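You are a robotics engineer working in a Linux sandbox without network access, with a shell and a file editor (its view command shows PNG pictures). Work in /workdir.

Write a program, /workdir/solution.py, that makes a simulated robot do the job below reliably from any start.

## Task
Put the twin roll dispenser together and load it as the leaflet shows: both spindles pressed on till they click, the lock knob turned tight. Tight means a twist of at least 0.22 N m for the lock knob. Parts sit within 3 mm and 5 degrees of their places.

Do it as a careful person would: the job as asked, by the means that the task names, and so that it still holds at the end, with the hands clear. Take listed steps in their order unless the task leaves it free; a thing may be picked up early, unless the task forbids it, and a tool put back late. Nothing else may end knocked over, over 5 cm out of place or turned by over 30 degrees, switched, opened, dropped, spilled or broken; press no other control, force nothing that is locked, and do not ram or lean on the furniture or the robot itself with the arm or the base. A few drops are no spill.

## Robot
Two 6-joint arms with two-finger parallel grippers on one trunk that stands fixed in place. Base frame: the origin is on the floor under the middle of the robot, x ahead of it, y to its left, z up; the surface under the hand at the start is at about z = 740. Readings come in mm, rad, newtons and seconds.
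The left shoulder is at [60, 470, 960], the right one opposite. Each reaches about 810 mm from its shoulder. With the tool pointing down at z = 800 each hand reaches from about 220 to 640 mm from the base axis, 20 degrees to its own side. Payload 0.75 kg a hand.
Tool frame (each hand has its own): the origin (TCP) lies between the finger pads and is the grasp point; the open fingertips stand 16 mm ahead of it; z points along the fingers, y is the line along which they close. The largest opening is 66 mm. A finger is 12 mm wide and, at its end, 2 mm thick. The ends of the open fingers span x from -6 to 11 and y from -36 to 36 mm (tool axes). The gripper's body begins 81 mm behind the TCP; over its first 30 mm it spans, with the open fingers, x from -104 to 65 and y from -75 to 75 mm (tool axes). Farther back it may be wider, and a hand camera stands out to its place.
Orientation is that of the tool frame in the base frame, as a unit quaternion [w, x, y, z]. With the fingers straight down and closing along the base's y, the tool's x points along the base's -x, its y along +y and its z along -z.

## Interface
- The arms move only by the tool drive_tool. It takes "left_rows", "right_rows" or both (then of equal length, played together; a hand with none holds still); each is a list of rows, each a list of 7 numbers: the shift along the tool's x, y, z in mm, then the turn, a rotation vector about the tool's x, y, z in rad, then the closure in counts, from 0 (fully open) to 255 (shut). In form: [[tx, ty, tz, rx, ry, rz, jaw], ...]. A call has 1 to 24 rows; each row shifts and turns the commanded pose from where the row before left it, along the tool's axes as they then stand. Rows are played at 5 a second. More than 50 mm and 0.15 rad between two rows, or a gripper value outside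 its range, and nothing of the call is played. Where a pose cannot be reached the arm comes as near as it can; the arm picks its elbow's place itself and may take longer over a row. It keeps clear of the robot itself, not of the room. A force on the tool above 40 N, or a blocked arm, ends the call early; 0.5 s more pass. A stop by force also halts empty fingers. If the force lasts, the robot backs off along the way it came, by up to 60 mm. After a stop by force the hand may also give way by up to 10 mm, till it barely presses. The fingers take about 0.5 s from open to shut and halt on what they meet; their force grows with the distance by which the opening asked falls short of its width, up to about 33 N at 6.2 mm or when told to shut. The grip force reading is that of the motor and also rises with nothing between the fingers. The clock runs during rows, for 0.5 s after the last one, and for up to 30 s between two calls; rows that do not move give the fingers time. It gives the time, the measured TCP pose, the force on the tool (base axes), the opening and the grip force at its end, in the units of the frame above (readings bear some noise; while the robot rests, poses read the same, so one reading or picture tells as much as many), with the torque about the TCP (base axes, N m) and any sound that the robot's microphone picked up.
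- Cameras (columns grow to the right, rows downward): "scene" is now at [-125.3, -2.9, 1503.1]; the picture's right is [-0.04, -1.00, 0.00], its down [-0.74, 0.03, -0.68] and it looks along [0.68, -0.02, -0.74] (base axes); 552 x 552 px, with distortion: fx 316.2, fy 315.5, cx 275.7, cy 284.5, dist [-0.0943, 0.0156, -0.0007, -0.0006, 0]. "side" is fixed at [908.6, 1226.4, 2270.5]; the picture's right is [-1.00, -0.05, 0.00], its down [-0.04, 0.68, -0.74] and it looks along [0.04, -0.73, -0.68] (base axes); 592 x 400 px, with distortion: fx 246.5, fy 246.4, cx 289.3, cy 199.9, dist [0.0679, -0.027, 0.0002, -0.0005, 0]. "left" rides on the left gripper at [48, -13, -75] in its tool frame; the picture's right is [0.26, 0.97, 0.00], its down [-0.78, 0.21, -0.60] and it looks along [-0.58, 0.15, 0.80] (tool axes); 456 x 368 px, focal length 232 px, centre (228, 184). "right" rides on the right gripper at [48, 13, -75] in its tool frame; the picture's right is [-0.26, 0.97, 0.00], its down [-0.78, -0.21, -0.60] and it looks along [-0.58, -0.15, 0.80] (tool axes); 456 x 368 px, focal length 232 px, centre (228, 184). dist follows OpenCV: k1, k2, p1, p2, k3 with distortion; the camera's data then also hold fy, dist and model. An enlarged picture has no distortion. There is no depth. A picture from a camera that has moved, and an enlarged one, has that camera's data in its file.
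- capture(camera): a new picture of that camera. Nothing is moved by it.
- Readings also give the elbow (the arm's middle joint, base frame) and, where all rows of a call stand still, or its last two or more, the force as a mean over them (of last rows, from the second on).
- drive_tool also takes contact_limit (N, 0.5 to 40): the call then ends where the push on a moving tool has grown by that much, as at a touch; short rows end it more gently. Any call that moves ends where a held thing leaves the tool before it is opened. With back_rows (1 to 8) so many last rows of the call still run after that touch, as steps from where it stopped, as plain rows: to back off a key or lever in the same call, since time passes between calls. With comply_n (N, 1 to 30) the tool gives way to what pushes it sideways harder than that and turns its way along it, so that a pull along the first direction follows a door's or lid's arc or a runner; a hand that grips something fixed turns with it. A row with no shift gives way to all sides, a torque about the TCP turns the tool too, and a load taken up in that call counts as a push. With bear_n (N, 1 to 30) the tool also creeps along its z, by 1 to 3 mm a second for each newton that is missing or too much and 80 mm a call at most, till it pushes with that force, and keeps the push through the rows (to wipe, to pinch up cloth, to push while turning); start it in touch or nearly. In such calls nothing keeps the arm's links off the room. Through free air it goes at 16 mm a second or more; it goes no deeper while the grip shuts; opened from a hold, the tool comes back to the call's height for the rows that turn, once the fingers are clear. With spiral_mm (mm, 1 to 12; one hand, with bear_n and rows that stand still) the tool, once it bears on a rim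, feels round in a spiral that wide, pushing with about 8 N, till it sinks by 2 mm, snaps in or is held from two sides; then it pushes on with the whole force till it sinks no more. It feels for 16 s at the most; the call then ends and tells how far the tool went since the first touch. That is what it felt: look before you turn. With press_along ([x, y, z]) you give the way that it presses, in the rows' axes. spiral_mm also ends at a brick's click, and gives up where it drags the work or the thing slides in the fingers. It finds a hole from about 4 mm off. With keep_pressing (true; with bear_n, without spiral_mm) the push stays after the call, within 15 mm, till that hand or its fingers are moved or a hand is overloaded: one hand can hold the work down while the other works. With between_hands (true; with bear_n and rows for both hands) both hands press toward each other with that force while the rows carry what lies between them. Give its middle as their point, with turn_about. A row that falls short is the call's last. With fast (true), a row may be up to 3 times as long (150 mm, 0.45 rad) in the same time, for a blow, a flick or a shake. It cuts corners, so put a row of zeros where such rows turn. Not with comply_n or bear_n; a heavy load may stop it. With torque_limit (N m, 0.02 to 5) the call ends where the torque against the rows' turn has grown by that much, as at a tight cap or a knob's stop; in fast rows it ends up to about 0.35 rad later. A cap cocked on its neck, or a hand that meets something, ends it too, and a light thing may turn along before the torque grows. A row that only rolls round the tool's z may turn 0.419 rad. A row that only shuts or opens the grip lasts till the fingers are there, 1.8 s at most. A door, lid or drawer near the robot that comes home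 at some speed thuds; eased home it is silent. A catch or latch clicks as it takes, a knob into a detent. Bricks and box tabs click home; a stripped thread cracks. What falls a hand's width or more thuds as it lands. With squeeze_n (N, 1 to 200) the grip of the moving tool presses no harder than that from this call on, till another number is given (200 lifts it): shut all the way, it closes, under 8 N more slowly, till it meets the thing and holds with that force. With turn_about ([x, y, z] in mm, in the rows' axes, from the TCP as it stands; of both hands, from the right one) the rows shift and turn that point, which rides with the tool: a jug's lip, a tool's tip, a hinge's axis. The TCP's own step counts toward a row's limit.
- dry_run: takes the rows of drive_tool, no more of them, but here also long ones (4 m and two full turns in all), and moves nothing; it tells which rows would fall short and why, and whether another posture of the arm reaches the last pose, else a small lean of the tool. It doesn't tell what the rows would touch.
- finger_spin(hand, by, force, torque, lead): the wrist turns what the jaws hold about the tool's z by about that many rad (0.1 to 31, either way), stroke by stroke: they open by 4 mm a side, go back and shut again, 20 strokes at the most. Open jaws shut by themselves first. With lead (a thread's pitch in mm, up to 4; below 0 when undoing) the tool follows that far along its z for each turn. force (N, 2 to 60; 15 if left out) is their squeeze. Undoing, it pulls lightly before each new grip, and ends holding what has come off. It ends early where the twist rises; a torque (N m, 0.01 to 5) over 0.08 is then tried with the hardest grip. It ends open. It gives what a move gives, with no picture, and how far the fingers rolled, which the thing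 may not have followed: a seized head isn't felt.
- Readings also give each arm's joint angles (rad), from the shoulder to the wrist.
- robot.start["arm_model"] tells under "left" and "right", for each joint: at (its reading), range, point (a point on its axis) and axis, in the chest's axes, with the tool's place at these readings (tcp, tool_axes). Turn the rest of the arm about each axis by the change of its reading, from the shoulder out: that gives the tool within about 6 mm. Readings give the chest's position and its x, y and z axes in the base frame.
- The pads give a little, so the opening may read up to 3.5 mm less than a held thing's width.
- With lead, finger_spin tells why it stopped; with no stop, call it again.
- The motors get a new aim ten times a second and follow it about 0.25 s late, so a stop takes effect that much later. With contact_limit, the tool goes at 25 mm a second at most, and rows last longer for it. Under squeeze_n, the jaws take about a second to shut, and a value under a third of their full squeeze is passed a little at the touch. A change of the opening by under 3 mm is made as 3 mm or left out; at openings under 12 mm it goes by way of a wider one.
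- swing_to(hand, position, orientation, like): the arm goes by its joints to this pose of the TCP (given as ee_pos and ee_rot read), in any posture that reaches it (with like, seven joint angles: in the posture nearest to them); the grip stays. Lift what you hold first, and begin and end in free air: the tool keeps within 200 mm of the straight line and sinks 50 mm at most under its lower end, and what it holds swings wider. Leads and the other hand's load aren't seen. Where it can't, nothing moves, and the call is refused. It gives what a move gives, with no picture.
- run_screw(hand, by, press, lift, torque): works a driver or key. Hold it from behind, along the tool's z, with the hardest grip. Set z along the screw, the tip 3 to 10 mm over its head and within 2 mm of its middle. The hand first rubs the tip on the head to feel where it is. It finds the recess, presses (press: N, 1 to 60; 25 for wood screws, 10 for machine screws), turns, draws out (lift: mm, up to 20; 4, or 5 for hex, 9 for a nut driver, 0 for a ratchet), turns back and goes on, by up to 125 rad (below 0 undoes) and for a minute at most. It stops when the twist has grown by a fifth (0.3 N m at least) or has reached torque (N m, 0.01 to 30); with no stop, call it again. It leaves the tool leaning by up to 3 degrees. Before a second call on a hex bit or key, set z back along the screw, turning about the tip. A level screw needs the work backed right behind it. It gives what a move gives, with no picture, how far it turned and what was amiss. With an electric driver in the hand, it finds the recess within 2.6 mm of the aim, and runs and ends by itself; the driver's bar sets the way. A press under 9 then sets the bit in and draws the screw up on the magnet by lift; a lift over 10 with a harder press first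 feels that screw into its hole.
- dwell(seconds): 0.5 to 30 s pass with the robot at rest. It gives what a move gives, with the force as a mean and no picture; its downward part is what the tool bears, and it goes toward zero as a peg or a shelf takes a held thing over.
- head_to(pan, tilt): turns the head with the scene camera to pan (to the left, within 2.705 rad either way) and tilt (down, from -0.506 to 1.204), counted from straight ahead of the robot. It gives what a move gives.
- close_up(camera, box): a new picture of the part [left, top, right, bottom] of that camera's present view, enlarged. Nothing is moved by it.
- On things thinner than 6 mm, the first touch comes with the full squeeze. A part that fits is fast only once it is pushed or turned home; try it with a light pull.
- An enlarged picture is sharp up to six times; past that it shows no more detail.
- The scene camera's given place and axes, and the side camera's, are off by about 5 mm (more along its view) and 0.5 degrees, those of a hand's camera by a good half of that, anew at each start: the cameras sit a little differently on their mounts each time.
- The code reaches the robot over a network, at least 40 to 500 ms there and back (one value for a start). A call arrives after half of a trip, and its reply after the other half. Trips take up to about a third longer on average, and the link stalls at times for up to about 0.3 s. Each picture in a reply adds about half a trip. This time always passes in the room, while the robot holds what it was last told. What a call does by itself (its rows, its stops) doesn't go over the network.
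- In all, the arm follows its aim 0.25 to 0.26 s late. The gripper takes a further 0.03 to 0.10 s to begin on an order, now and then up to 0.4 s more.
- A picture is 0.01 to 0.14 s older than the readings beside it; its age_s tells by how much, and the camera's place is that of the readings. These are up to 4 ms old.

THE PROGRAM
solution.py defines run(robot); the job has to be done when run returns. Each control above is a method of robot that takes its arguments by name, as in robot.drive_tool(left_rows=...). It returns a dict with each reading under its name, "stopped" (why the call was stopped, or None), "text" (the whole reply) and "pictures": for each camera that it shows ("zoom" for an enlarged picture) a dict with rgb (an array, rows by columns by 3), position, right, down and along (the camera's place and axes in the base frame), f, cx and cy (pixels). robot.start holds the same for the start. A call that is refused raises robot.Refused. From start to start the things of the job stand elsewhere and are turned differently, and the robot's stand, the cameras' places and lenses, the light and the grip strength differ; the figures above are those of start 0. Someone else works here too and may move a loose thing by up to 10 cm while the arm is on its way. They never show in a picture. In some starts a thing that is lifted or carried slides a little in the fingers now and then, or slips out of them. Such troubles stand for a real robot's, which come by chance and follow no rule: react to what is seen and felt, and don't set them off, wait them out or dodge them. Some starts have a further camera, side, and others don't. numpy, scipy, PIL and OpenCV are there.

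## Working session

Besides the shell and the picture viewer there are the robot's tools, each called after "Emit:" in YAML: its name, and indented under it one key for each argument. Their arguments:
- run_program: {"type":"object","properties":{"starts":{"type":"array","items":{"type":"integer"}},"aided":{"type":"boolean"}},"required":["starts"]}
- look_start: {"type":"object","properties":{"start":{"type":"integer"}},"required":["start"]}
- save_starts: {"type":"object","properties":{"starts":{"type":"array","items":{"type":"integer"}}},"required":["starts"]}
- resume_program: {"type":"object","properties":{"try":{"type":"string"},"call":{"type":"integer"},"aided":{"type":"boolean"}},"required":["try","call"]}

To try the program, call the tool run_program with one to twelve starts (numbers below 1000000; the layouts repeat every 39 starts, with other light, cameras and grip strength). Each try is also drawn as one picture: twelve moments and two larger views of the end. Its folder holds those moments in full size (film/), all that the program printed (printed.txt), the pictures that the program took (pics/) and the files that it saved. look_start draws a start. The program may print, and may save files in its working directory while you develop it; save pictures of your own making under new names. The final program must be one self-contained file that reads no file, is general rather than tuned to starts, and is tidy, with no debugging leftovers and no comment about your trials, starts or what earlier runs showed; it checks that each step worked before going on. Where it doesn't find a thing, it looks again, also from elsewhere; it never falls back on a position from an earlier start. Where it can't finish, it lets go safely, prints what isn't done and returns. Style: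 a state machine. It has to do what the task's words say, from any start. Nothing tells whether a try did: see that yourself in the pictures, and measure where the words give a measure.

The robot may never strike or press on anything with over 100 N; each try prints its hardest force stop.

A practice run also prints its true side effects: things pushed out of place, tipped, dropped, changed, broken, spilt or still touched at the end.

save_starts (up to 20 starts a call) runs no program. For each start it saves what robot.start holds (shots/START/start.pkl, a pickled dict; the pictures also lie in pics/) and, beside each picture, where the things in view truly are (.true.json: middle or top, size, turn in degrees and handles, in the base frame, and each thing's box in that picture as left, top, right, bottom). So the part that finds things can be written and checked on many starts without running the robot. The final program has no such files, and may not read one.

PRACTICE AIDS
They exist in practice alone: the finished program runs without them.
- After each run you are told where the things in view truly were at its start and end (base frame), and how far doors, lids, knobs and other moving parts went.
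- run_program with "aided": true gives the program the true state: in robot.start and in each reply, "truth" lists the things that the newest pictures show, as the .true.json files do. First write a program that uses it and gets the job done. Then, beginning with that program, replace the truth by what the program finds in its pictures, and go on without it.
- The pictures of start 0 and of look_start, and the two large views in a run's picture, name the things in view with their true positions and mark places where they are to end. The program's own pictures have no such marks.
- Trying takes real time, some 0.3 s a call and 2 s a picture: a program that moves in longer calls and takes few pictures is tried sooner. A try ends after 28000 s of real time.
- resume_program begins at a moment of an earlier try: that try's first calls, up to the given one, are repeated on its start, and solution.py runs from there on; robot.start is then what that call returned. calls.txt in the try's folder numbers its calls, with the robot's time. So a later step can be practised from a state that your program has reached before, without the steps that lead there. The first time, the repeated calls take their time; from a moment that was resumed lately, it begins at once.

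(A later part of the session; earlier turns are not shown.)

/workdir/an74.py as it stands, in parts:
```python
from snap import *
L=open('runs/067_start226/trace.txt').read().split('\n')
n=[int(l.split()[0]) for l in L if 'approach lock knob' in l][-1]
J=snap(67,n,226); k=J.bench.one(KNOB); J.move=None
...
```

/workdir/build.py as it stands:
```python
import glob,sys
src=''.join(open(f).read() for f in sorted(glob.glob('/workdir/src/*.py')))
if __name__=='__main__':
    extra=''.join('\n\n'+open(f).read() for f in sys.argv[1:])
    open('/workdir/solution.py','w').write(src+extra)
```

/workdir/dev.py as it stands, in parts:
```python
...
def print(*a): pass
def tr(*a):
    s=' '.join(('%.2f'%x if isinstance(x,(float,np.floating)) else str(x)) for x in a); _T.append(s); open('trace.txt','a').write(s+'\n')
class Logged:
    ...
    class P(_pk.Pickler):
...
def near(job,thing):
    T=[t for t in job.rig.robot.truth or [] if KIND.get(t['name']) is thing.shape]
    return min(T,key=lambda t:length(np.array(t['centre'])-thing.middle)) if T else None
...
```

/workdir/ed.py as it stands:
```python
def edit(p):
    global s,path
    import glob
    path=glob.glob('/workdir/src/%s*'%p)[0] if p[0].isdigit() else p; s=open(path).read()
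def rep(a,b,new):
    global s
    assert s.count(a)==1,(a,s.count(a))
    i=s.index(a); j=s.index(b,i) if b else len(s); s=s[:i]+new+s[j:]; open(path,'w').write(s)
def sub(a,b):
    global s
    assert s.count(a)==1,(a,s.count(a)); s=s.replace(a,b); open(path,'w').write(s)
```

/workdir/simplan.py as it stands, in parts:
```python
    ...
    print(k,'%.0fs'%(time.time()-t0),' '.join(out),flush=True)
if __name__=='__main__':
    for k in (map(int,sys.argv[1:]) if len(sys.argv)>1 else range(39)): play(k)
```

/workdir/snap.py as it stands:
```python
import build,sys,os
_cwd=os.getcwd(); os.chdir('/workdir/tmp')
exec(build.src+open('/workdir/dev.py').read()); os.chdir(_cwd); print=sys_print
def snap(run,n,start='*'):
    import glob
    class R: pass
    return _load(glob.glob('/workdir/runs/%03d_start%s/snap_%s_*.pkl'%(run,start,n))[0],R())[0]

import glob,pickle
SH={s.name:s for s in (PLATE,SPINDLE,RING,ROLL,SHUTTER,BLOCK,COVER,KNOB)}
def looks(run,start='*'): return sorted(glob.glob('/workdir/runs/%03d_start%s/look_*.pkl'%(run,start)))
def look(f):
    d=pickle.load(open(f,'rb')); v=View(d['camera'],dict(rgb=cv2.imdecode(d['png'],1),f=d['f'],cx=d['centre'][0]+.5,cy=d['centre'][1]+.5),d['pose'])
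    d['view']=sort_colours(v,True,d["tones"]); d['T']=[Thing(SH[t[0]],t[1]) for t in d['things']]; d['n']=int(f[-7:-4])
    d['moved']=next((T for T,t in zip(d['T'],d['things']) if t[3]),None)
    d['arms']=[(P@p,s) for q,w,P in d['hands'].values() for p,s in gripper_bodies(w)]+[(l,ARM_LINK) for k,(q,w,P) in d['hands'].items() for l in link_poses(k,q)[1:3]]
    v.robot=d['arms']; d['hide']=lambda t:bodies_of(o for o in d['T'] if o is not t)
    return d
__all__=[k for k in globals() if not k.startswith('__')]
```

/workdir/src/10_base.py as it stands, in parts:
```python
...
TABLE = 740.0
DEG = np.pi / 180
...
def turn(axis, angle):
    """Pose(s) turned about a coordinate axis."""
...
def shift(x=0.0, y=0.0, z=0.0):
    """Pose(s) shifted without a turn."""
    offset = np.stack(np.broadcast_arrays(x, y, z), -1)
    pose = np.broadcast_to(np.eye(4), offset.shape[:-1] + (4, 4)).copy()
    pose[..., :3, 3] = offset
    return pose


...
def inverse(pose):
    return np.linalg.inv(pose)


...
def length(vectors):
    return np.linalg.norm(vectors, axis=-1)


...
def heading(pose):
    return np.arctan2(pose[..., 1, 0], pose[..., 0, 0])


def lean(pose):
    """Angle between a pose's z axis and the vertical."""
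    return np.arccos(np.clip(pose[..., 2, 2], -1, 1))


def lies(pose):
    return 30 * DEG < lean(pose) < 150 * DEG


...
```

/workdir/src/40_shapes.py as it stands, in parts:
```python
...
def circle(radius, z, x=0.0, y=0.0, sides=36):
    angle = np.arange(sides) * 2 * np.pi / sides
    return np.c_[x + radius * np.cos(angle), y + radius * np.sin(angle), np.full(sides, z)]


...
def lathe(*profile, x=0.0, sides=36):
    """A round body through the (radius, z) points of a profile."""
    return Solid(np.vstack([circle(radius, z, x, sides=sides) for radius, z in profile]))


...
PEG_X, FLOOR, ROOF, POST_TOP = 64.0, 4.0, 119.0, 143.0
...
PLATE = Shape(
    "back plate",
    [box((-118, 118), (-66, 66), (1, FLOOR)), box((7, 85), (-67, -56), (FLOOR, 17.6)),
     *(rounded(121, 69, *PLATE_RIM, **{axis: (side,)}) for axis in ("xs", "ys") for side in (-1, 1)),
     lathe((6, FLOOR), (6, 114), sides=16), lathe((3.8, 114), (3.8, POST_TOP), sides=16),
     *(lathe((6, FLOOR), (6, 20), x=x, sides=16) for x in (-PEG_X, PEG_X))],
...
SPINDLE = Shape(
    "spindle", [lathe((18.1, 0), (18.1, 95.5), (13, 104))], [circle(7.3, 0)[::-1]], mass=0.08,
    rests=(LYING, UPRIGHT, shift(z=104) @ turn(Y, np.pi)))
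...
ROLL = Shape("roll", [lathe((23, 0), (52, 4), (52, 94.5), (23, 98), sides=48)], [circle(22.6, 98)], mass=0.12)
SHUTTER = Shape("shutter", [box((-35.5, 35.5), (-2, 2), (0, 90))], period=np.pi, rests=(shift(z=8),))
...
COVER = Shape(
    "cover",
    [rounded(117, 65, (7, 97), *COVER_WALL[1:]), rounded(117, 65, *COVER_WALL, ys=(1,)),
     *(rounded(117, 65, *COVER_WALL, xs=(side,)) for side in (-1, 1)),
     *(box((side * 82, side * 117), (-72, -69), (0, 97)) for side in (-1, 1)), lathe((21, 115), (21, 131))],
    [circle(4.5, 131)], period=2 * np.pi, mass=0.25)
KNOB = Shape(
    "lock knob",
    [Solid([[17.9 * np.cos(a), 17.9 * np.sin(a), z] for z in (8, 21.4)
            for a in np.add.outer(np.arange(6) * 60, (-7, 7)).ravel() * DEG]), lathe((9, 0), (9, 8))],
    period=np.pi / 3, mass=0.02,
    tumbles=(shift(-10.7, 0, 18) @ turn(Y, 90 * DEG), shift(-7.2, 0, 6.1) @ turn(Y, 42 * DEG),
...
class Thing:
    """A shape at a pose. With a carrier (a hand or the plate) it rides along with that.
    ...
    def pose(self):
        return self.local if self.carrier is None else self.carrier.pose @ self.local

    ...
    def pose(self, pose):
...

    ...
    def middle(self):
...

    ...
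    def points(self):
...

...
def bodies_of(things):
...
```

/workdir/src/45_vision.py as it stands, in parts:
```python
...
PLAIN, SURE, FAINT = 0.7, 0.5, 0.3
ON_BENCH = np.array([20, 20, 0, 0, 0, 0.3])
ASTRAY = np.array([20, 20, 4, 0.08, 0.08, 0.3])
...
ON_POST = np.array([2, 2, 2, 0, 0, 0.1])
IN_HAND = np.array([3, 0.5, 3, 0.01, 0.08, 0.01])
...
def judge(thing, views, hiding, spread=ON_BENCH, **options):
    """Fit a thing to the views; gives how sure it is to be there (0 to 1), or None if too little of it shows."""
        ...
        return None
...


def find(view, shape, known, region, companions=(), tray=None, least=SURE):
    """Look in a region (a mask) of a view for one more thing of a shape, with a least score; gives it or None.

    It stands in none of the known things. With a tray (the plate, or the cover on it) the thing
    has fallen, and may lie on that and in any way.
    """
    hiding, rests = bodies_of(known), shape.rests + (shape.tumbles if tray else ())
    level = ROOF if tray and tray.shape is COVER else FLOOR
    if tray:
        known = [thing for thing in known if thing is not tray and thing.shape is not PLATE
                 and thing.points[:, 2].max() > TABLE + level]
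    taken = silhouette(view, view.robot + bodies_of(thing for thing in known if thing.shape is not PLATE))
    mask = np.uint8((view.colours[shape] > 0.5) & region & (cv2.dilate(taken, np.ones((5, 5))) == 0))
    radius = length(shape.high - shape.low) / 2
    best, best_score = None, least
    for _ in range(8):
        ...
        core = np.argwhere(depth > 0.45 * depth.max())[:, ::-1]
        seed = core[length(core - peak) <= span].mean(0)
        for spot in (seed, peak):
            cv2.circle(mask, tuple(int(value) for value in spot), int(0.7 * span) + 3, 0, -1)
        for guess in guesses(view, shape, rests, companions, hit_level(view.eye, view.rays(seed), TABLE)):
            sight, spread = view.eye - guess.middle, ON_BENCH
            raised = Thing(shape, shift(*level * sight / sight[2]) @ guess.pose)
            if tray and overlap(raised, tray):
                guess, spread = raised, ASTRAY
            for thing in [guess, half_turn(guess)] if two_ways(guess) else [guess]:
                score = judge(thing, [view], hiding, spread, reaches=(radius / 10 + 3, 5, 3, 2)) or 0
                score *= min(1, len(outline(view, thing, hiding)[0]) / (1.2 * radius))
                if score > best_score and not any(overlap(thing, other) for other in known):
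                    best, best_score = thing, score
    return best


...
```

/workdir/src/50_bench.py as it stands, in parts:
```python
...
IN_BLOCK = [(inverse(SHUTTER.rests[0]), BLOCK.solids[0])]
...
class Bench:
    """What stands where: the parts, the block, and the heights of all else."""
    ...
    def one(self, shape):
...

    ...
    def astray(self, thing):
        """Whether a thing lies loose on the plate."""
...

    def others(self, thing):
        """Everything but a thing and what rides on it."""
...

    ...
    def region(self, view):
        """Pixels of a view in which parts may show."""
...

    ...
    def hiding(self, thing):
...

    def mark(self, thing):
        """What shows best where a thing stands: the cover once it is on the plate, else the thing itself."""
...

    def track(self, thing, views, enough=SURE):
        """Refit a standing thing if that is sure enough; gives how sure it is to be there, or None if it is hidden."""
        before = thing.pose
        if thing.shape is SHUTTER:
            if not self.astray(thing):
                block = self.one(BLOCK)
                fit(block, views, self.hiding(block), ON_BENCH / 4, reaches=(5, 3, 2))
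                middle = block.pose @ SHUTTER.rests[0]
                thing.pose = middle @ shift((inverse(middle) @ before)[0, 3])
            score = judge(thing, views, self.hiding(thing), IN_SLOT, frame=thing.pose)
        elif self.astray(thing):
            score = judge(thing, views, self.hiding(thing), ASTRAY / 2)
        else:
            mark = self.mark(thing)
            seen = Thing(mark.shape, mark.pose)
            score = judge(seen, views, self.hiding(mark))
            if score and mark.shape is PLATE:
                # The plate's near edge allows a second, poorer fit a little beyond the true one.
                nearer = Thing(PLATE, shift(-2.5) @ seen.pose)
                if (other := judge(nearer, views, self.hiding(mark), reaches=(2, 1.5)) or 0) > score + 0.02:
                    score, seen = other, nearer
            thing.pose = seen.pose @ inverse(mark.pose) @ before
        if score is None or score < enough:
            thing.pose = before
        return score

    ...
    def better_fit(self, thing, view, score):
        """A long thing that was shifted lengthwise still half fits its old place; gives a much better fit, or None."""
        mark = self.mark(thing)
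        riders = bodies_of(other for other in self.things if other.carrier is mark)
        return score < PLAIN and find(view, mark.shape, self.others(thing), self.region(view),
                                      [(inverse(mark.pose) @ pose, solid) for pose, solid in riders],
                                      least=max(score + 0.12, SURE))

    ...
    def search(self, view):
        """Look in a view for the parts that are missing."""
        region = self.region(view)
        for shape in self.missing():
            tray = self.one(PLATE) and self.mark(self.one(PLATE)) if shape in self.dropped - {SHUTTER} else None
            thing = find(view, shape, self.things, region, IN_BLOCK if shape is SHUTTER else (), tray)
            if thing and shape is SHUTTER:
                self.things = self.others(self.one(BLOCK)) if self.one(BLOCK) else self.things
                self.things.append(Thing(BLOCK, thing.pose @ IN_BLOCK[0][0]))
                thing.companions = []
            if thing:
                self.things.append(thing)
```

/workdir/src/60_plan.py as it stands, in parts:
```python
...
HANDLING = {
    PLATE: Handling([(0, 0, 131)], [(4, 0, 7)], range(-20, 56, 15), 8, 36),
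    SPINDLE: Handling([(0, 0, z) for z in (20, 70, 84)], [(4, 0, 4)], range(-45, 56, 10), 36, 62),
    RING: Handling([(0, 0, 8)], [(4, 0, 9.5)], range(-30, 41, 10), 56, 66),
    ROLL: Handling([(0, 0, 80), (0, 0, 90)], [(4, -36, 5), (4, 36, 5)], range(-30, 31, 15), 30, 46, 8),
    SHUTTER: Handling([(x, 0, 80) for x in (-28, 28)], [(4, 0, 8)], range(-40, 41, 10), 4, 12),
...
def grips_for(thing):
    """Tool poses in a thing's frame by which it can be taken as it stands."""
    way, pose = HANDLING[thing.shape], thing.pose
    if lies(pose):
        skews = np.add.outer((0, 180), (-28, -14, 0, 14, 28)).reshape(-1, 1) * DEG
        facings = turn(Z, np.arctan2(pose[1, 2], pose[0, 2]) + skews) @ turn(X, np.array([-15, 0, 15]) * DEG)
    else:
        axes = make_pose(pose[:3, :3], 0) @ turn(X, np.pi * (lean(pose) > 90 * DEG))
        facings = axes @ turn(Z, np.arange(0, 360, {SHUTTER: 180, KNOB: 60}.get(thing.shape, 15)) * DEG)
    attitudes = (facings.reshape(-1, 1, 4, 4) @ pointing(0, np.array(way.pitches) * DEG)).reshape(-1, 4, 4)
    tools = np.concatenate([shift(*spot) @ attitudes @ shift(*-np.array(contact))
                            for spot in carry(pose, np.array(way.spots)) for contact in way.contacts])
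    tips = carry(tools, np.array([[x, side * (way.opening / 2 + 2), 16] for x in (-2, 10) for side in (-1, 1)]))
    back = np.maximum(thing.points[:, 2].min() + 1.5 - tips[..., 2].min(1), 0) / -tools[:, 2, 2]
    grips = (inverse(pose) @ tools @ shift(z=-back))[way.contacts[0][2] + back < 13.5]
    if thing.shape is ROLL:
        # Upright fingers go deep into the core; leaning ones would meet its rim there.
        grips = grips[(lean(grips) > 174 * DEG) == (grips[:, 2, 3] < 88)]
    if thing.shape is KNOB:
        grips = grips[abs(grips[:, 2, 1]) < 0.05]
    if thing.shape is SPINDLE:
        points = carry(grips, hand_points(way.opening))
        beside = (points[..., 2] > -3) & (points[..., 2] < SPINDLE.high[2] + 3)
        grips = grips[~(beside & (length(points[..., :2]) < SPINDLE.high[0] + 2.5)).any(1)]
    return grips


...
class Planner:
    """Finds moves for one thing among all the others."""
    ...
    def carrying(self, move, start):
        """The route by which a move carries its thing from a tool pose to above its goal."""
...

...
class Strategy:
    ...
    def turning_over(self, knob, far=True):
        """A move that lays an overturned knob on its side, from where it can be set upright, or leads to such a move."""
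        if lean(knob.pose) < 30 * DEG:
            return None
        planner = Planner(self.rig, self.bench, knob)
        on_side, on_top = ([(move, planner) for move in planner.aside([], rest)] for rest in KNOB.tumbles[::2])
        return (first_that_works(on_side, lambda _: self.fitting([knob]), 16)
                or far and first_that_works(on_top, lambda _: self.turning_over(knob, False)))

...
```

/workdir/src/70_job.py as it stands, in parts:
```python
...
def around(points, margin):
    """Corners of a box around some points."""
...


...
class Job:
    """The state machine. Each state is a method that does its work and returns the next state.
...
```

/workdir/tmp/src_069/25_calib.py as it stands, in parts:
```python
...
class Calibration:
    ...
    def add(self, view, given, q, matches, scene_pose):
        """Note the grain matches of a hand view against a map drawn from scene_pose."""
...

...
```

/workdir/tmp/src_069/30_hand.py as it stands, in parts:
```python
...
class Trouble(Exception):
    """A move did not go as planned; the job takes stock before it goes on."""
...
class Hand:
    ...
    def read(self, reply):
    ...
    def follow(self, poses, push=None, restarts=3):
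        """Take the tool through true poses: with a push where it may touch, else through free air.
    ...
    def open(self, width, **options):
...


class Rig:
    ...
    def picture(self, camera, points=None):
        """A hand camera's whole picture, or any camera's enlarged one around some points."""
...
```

```bash
cd /workdir && cat > an76.py <<'EOF'
from snap import *
import time,sys,re
HOLES=[circle(4.4,21.4),circle(4.4,0)[::-1]]
def scores(V,B,k,ground):
    out=[]
    for rest in KNOB.rests+KNOB.tumbles:
        yaws=np.arange(0,2*np.pi if lies(rest) else KNOB.period,.53)
        out.append(max(judge(Thing(KNOB,p),V,B.hiding(k)) or 0 for p in ground@turn(Z,yaws)@rest))
    return np.array(out)
def cases():
  for d in sorted(glob.glob('runs/070_start*'))[int(sys.argv[1])::2]:
    T=open(d+'/trace.txt').read()
    if 'INJECT 1' not in T: continue
    L=T[T.index('INJECT 1'):].split('\n'); fs=sorted(glob.glob(d+'/look_*.pkl'),key=lambda f:int(f.split('_')[-1][:-4]))
    for n in [int(l.split()[0]) for l in L if 'approach lock knob' in l]:
        f=[f for f in fs if int(f.split('_')[-1][:-4])>n][:2]; a,b=look(f[0]),look(f[1])
        t=[t for t in (b['truth'] or [])+(a['truth'] or []) if 'knob' in t['name']]
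        if t: yield d[-3:],n,a,b,t[0]
if __name__=='__main__':
  for s,n,a,b,t in cases():
    B=Bench(); B.things=a['T']; k=B.one(KNOB); V=[a['view'],b['view']]
    true={0:0,90:1,42:2,180:3}.get(t['tilt'],9); ground=shift(*k.middle[:2],859 if t['centre'][2]>800 else TABLE)
    res=[]
    for holes in ([],HOLES):
        KNOB.holes=holes; sc=scores(V,B,k,ground); res.append('%s %+.2f'%(sc,sc[true]-np.delete(sc,true).max()))
    print(s,n,true,'roof' if t['centre'][2]>800 else '    ','low %.1f'%k.points[:,2].min(),*res,flush=True)
EOF
export OMP_NUM_THREADS=1 OPENBLAS_NUM_THREADS=1; (python3 an76.py 1 > tmp/o76.txt 2>&1 & python3 an76.py 0 > tmp/o76b.txt 2>&1; wait); cat tmp/o76.txt tmp/o76b.txt | awk '{print}' | cut -c1-110
```

```text
254 585 0      low 740.0 [0.77 0.51 0.61 0.42] +0.17 [0.8  0.5  0.53 0.43] +0.27
256 623 0      low 740.0 [0.84 0.54 0.61 0.43] +0.23 [0.85 0.5  0.55 0.48] +0.30
258 596 0      low 740.0 [0.8  0.5  0.6  0.51] +0.19 [0.81 0.46 0.51 0.43] +0.30
258 600 0      low 740.0 [0.81 0.54 0.57 0.51] +0.24 [0.83 0.5  0.53 0.46] +0.30
258 624 0 roof low 854.9 [0.81 0.53 0.68 0.49] +0.13 [0.82 0.49 0.61 0.46] +0.21
258 629 0 roof low 855.2 [0.88 0.53 0.66 0.62] +0.22 [0.78 0.53 0.58 0.64] +0.14
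258 634 0 roof low 855.8 [0.86 0.54 0.64 0.38] +0.21 [0.86 0.5  0.56 0.46] +0.30
258 637 0 roof low 857.6 [0.84 0.46 0.66 0.6 ] +0.18 [0.75 0.46 0.56 0.57] +0.18
258 641 0 roof low 856.4 [0.85 0.53 0.67 0.38] +0.18 [0.85 0.5  0.6  0.46] +0.25
258 645 0 roof low 857.8 [0.89 0.48 0.64 0.65] +0.24 [0.8  0.48 0.58 0.63] +0.17
258 649 0 roof low 856.8 [0.9  0.57 0.69 0.43] +0.21 [0.89 0.53 0.6  0.49] +0.29
258 653 0 roof low 857.8 [0.89 0.47 0.7  0.65] +0.20 [0.83 0.47 0.58 0.62] +0.21
258 657 0 roof low 856.9 [0.86 0.53 0.64 0.38] +0.22 [0.86 0.5  0.57 0.45] +0.29
258 661 0 roof low 857.7 [0.84 0.45 0.65 0.61] +0.20 [0.77 0.45 0.56 0.59] +0.18
258 665 0 roof low 856.9 [0.84 0.52 0.67 0.55] +0.16 [0.87 0.49 0.6  0.5 ] +0.26
258 689 3      low 740.0 [0.47 0.39 0.47 0.83] +0.36 [0.56 0.38 0.48 0.84] +0.28
258 712 1      low 740.2 [0.38 0.57 0.49 0.27] +0.08 [0.35 0.56 0.46 0.26] +0.11
258 735 0      low 740.0 [0.8  0.51 0.64 0.44] +0.16 [0.82 0.48 0.56 0.49] +0.27
260 587 0      low 740.0 [0.85 0.47 0.61 0.52] +0.24 [0.85 0.46 0.54 0.44] +0.31
260 591 0      low 740.0 [0.79 0.53 0.62 0.41] +0.17 [0.83 0.52 0.53 0.44] +0.30
260 615 0 roof low 859.5 [0.9  0.48 0.72 0.47] +0.18 [0.9  0.48 0.63 0.5 ] +0.26
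260 620 0 roof low 859.0 [0.89 0.6  0.7  0.4 ] +0.19 [0.9  0.55 0.59 0.47] +0.31
260 643 0      low 740.0 [0.87 0.47 0.69 0.45] +0.18 [0.87 0.47 0.6  0.46] +0.27
260 647 0      low 740.0 [0.82 0.59 0.65 0.47] +0.16 [0.85 0.59 0.6  0.41] +0.25
262 690 3      low 740.0 [0.5  0.44 0.5  0.9 ] +0.39 [0.59 0.42 0.47 0.89] +0.30
262 715 1      low 740.2 [0.47 0.7  0.49 0.44] +0.21 [0.41 0.73 0.47 0.43] +0.27
262 739 0      low 740.0 [0.81 0.6  0.63 0.44] +0.18 [0.85 0.55 0.54 0.47] +0.30
262 762 0 roof low 856.4 [0.87 0.58 0.68 0.54] +0.19 [0.88 0.54 0.61 0.5 ] +0.27
262 767 0 roof low 856.5 [0.87 0.53 0.69 0.64] +0.18 [0.78 0.53 0.63 0.63] +0.14
262 772 0 roof low 857.1 [0.89 0.58 0.67 0.44] +0.22 [0.89 0.54 0.58 0.51] +0.30
262 793 2      low 740.0 [0.68 0.54 0.71 0.42] +0.02 [0.64 0.54 0.71 0.41] +0.07
262 918 2      low 740.0 [0.58 0.61 0.62 0.4 ] +0.01 [0.54 0.57 0.69 0.43] +0.11
262 922 2      low 740.1 [0.61 0.64 0.73 0.36] +0.09 [0.6  0.53 0.71 0.33] +0.11
262 994 0      low 740.0 [0.81 0.6  0.61 0.5 ] +0.20 [0.82 0.56 0.51 0.45] +0.26
264 550 0      low 740.0 [0.82 0.61 0.63 0.37] +0.20 [0.84 0.55 0.54 0.42] +0.29
264 572 0 roof low 858.9 [0.87 0.63 0.71 0.49] +0.16 [0.89 0.53 0.59 0.41] +0.30
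264 576 0 roof low 858.9 [0.87 0.5  0.73 0.41] +0.14 [0.86 0.48 0.65 0.46] +0.20
264 599 0      low 740.0 [0.83 0.49 0.68 0.63] +0.15 [0.82 0.46 0.62 0.53] +0.20
264 603 0      low 740.0 [0.84 0.53 0.64 0.36] +0.20 [0.86 0.49 0.58 0.43] +0.28
253 537 2      low 740.0 [0.62 0.58 0.7  0.46] +0.08 [0.6  0.53 0.72 0.43] +0.11
253 541 2      low 740.1 [0.65 0.52 0.69 0.51] +0.04 [0.6  0.5  0.68 0.5 ] +0.08
253 567 0 roof low 856.2 [0.92 0.66 0.65 0.64] +0.25 [0.92 0.6  0.58 0.51] +0.32
253 571 0 roof low 855.7 [0.88 0.48 0.68 0.65] +0.20 [0.81 0.48 0.6  0.6 ] +0.21
253 595 0      low 740.0 [0.85 0.49 0.7  0.44] +0.15 [0.85 0.46 0.6  0.52] +0.25
253 599 0      low 740.0 [0.77 0.5  0.61 0.4 ] +0.16 [0.79 0.47 0.53 0.4 ] +0.26
255 544 3      low 740.0 [0.44 0.4  0.46 0.81] +0.35 [0.47 0.43 0.42 0.83] +0.36
255 568 3      low 740.0 [0.46 0.36 0.46 0.81] +0.35 [0.53 0.39 0.44 0.82] +0.29
255 594 1      low 740.2 [0.34 0.64 0.46 0.29] +0.19 [0.33 0.68 0.45 0.22] +0.23
255 620 0      low 740.0 [0.78 0.53 0.57 0.44] +0.21 [0.81 0.52 0.5  0.47] +0.28
257 553 3      low 740.0 [0.52 0.5  0.51 0.83] +0.31 [0.52 0.52 0.47 0.84] +0.32
257 575 3      low 740.0 [0.5  0.39 0.45 0.75] +0.25 [0.57 0.41 0.45 0.79] +0.21
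257 599 1      low 740.2 [0.48 0.7  0.53 0.34] +0.17 [0.43 0.71 0.48 0.33] +0.22
257 624 0      low 740.0 [0.82 0.56 0.69 0.51] +0.13 [0.83 0.53 0.62 0.46] +0.22
257 670 0 roof low 862.1 [0.83 0.45 0.63 0.53] +0.20 [0.8  0.42 0.57 0.57] +0.22
257 674 0 roof low 859.6 [0.84 0.49 0.6  0.46] +0.23 [0.84 0.46 0.55 0.54] +0.29
257 698 1      low 740.2 [0.46 0.73 0.49 0.51] +0.22 [0.4  0.73 0.45 0.44] +0.29
257 726 0      low 740.0 [0.86 0.61 0.71 0.55] +0.15 [0.87 0.58 0.64 0.49] +0.22
259 576 0      low 740.0 [0.79 0.46 0.58 0.46] +0.21 [0.8  0.44 0.51 0.39] +0.29
259 580 0      low 740.0 [0.79 0.5  0.59 0.48] +0.21 [0.83 0.46 0.54 0.44] +0.28
259 604 0 roof low 858.8 [0.92 0.61 0.68 0.48] +0.24 [0.91 0.57 0.61 0.49] +0.31
259 609 0 roof low 859.0 [0.89 0.61 0.66 0.66] +0.23 [0.9  0.57 0.59 0.53] +0.31
259 629 3      low 740.0 [0.44 0.39 0.46 0.8 ] +0.34 [0.51 0.43 0.43 0.81] +0.30
259 652 1      low 740.2 [0.44 0.72 0.46 0.3 ] +0.26 [0.33 0.75 0.45 0.27] +0.30
259 676 0      low 740.0 [0.82 0.51 0.65 0.43] +0.18 [0.85 0.47 0.56 0.48] +0.28
261 533 3      low 740.0 [0.43 0.4  0.44 0.85] +0.42 [0.53 0.39 0.42 0.86] +0.33
261 558 3      low 740.0 [0.49 0.42 0.46 0.9 ] +0.41 [0.57 0.4  0.47 0.89] +0.32
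261 582 1      low 740.2 [0.35 0.77 0.46 0.23] +0.31 [0.33 0.78 0.43 0.26] +0.35
261 606 0      low 740.0 [0.83 0.58 0.6  0.39] +0.23 [0.83 0.53 0.51 0.42] +0.30
261 633 0 roof low 859.1 [0.87 0.59 0.74 0.51] +0.14 [0.85 0.54 0.64 0.53] +0.21
261 638 0 roof low 859.2 [0.89 0.55 0.68 0.37] +0.21 [0.89 0.52 0.58 0.49] +0.30
261 665 3      low 740.0 [0.44 0.4  0.42 0.81] +0.38 [0.5  0.42 0.42 0.84] +0.34
261 692 3      low 740.0 [0.49 0.41 0.45 0.88] +0.40 [0.57 0.39 0.44 0.89] +0.32
261 716 1      low 740.2 [0.37 0.66 0.44 0.25] +0.22 [0.36 0.7  0.41 0.24] +0.29
261 742 0      low 740.0 [0.84 0.52 0.63 0.39] +0.21 [0.87 0.48 0.56 0.38] +0.30
263 532 1      low 740.1 [0.42 0.65 0.48 0.25] +0.16 [0.37 0.68 0.44 0.28] +0.23
263 536 1      low 740.3 [0.41 0.6  0.5  0.41] +0.10 [0.37 0.62 0.43 0.36] +0.19
263 560 0      low 740.0 [0.81 0.56 0.61 0.34] +0.20 [0.83 0.51 0.53 0.41] +0.30
263 584 0 roof low 856.1 [0.84 0.59 0.63 0.37] +0.21 [0.86 0.55 0.55 0.42] +0.31
263 589 0 roof low 856.2 [0.88 0.51 0.64 0.39] +0.24 [0.82 0.5  0.56 0.45] +0.26
263 594 0 roof low 857.5 [0.92 0.62 0.65 0.64] +0.27 [0.96 0.56 0.6  0.56] +0.36
263 598 0 roof low 857.7 [0.85 0.6  0.63 0.39] +0.22 [0.87 0.54 0.56 0.42] +0.31
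263 623 0      low 740.0 [0.84 0.46 0.64 0.45] +0.20 [0.85 0.41 0.54 0.52] +0.30
263 627 0      low 740.0 [0.77 0.54 0.57 0.35] +0.20 [0.8  0.5  0.49 0.41] +0.30
```

```bash
cd /workdir && sed -n '/^926 /,/^994/p' runs/070_start262/trace.txt | grep -v -E "^ +[0-9]+ p[0-9]" | cut -c1-130 | grep -v "fit " | head -20; grep -h -B2 -A4 "passed its limit" runs/070_start258/trace.txt | cut -c1-220 | head; cat > an77.py <<'EOF'
from snap import *
import sys
HOLES=[circle(4.4,21.4),circle(4.4,0)[::-1]]
rows={0:[],1:[]}; post={0:[],1:[]}
for d in sorted(glob.glob('runs/06[67]_start*'))[int(sys.argv[1])::2]:
    fs=sorted(glob.glob(d+'/look_*.pkl'),key=lambda f:int(f.split('_')[-1][:-4]))[-22:]
    D=[look(f) for f in fs]; D=[x for x in D if x['moved'] and x['moved'].shape is KNOB]
    for a,b in zip(D,D[1:]):
        t=[t for t in (b['truth'] or []) if 'knob' in t['name']]; c=[t for t in (b['truth'] or []) if 'cover' in t['name']]
        if a['state']=='align' and a['camera']!='scene' and b['camera']=='scene' and t and c:
            k=a['moved']; cov=[x for x in a['T'] if x.shape is COVER][0]; judge(cov,[a['view'],b['view']],a['hide'](cov))
            for h in (0,1):
                KNOB.holes=HOLES*h; K=Thing(KNOB,k.pose); s=judge(K,[a['view'],b['view']],a['hide'](k),IN_HAND,frame=a['hands'][a['camera']][2])
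                rows[h].append(np.r_[s,(K.middle-cov.middle)-(np.array(t[0]['centre'])-c[0]['centre']),lean(K.pose)/DEG-t[0]['tilt']])
    for a in D:
        if a['state']=='regrip':
            k=a['moved']; cov=[x for x in a['T'] if x.shape is COVER][0]
            for h in (0,1):
                KNOB.holes=HOLES*h; K=Thing(KNOB,shift(*k.pose[:3,3])@turn(Z,heading(k.pose))); s=judge(K,[a['view']],[],ON_POST)
                post[h].append(np.r_[s or 0,K.middle-cov.middle])
for h in (0,1):
    R=np.array(rows[h]); P=np.array(post[h]); print(h,len(R),'hand',R.mean(0),R.std(0),'min',R[:,0].min().round(2),'| post',len(P),P.mean(0),P.std(0),P[:,0].min().round(2))
EOF
export OMP_NUM_THREADS=1 OPENBLAS_NUM_THREADS=1; (python3 an77.py 1 > tmp/o76.txt 2>&1 & python3 an77.py 0; wait); cat tmp/o76.txt
```

```text
926 1812s grip
    w 36.30
931 1823s transport
933 1830s align
    align rel [-0.1 -0.6 14.9] [-0.1  0.   0.3] F [8.42, 10.5, 0.52] w 36.30 Tz -0.02
942 1841s thread
TROUBLE the lock knob does not catch the thread
    thread rel [-4.7 -7.7 21. ] [ 0.2  3.3 12.5] F [1.07, 1.28, -3.68] w 36.30 Tz 0.06
972 1894s recover
972 1894s survey
978 1903s check
978 1903s choose
978 1903s transport
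981 1918s lower
985 1924s release
987 1928s survey
994 1936s check
    236 p49 to -0 rel [-0.5  0.3 -0.3] [ 0.2 -0.5  0.2] F [-3.3, 6.28, 20.3] w 34.20
    237 p56 to -0 rel [-0.3  2.3 -1.5] [-0.1 -0.9  0.1] F [2.49, -9.11, 28.53] w 34.40
   ! 238 stopped in row 3 (left hand): the force on the tool passed its limit at 40 N (the readings are from after the stop); the commanded pose is now the measured one heard: snap | stopped in row 3 (left hand): the for
    238 p63 to -0 rel [ 0.5  3.  -7.4] [ 0.5 -1.1  0.8] F [1.4, -2.5, -1.9] w 34.60
    239 p0 to -0 rel [ 0.4 -6.2  9.9] [-1.1 -0.   0. ] F [0.52, -1.75, -6.93] w 34.60
    press rel [ 0.4 -6.2  9.9] [-1.1 -0.   0. ] F [0.52, -1.75, -6.93] w 34.60
239 448s release
0 24 hand [ 0.86  0.43  0.31 -1.33  0.17] [0.05 0.52 0.59 0.71 1.46] min 0.74 | post 96 [ 0.87 -0.93  0.55 78.24] [0.04 1.16 1.83 2.25] 0.77
1 24 hand [ 0.85  0.48  0.34 -1.51  0.09] [0.04 0.53 0.63 0.81 0.74] min 0.76 | post 96 [ 0.89 -0.93  0.55 78.2 ] [0.03 1.16 1.83 2.25] 0.81
```

```bash
cd /workdir && cat tmp/o76.txt; cat > e.py <<'EOF'
from ed import *
edit('40')
sub('''lathe((9, 0), (9, 8))],
    period=np.pi / 3, mass=0.02,''','''lathe((9, 0), (9, 8))],
    [circle(4.4, 21.4), circle(4.4, 0)[::-1]], period=np.pi / 3, mass=0.02,''')
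edit('45')
rep('''def find(view, shape, known''','''    level = ROOF''','''def find(view, shape, rests, known, region, companions=(), tray=None, least=SURE):
    """Look in a region (a mask) of a view for one more thing of a shape, with a least score; gives it or None.

    It has one of some rests and stands in none of the known things, but it may lie on a tray:
    the plate, or the cover once that is on.
    """
    hiding = bodies_of(known)
''')
sub("guess, spread = raised, ASTRAY","guess, spread = raised, ON_BENCH if shape is KNOB else ASTRAY")
edit('50')
sub("        elif self.astray(thing):\n            score","        elif self.astray(thing) and thing.shape is not KNOB:\n            score")
sub('''find(view, mark.shape, self.others(thing), self.region(view),''','''find(view, mark.shape, mark.shape.rests, self.others(thing), self.region(view),''')
sub('''            thing = find(view, shape, self.things, region, IN_BLOCK if shape is SHUTTER else (), tray)
''','''            thing = (find(view, shape, shape.rests, self.things, region, IN_BLOCK if shape is SHUTTER else (), tray)
                     or tray and find(view, shape, shape.tumbles, self.things, region, (), tray))
''')
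edit('60')
sub('''        grips = grips[abs(grips[:, 2, 1]) < 0.05]
''','''        # The lobes of a lying knob are turned any way, so it is set upright before it gets the grip for the post.
        grips = grips[(abs(grips[:, 2, 1]) < 0.05) & ~(lies(pose) & (lean(grips) > 174 * DEG))]
''')
EOF
python3 e.py && python3 build.py dev.py && grep -n "find(" src/*.py an*.py simplan.py | grep -v "\.find(" | cut -c1-120 | head -20; awk 'length>120 {print FILENAME": "FNR": "length}' src/*
```

```text
src/45_vision.py:223:def find(view, shape, rests, known, region, companions=(), tray=None, least=SURE):
src/50_bench.py:233:        return score < PLAIN and find(view, mark.shape, mark.shape.rests, self.others(thing), self.r
src/50_bench.py:254:            thing = (find(view, shape, shape.rests, self.things, region, IN_BLOCK if shape is SHUTTE
src/50_bench.py:255:                     or tray and find(view, shape, shape.tumbles, self.things, region, (), tray))
an35.py:12:        T=find(v,SPINDLE,d['T'],d['arms'],J.bench.region(v),(),P)
src/60_plan.py: 467: 121
```

```bash
cd /workdir && cat > e.py <<'EOF'
from ed import *
edit('60')
sub('''"""A move that lays an overturned knob on its side, from where it can be set upright, or leads to such a move."""''','''"""A move that lays an overturned knob on its side, from where it can be set upright, or that leads to one."""''')
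EOF
python3 e.py; cp hook.py tmp/hook_knob.py; cat > hook.py <<'EOF'
_transport=Job.transport; _rng=np.random.default_rng(_os.getpid()+int(_tm.time()*1000)%100000); _done=set()
_P={PLATE:.6,COVER:.8,SPINDLE:.25,ROLL:.3,KNOB:.5}
def transport(job):
    m=job.move; sh=m.thing.shape; hand=m.hand
    if sh in _done or _rng.random()>_P.get(sh,0): return _transport(job)
    m.grip=inverse(m.thing.local); path,_=Planner(job.rig,job.bench,m.thing).carrying(m,hand.pose)
    s=np.r_[0,np.cumsum(length(np.diff(path[:,:2,3],axis=0)))]
    if s[-1]<40: return _transport(job)
    _done.add(sh); f=_rng.uniform(.7,.95) if sh is KNOB and m.seat else _rng.uniform(.1,.95)
    i=max(int(np.searchsorted(s,f*s[-1])),2); hand.follow(path[:i])
    hand.open(HANDLING[sh].opening); hand.open(HANDLING[sh].opening)
    job.rig.picture('scene',around(np.array([m.thing.middle,m.thing.middle*(1,1,0)+(0,0,740)]),250))
    t=near(job,m.thing)
    tr('INJECT',sh.name,'f %.2f'%f,m.thing.middle.round(),'low',m.thing.points[:,2].min().round(),t and (t['centre'],t['tilt']))
    hand.open(0)
    raise Trouble('injected drop')
Job.transport=transport
EOF
python3 build.py dev.py
```

```text
(no output)
```

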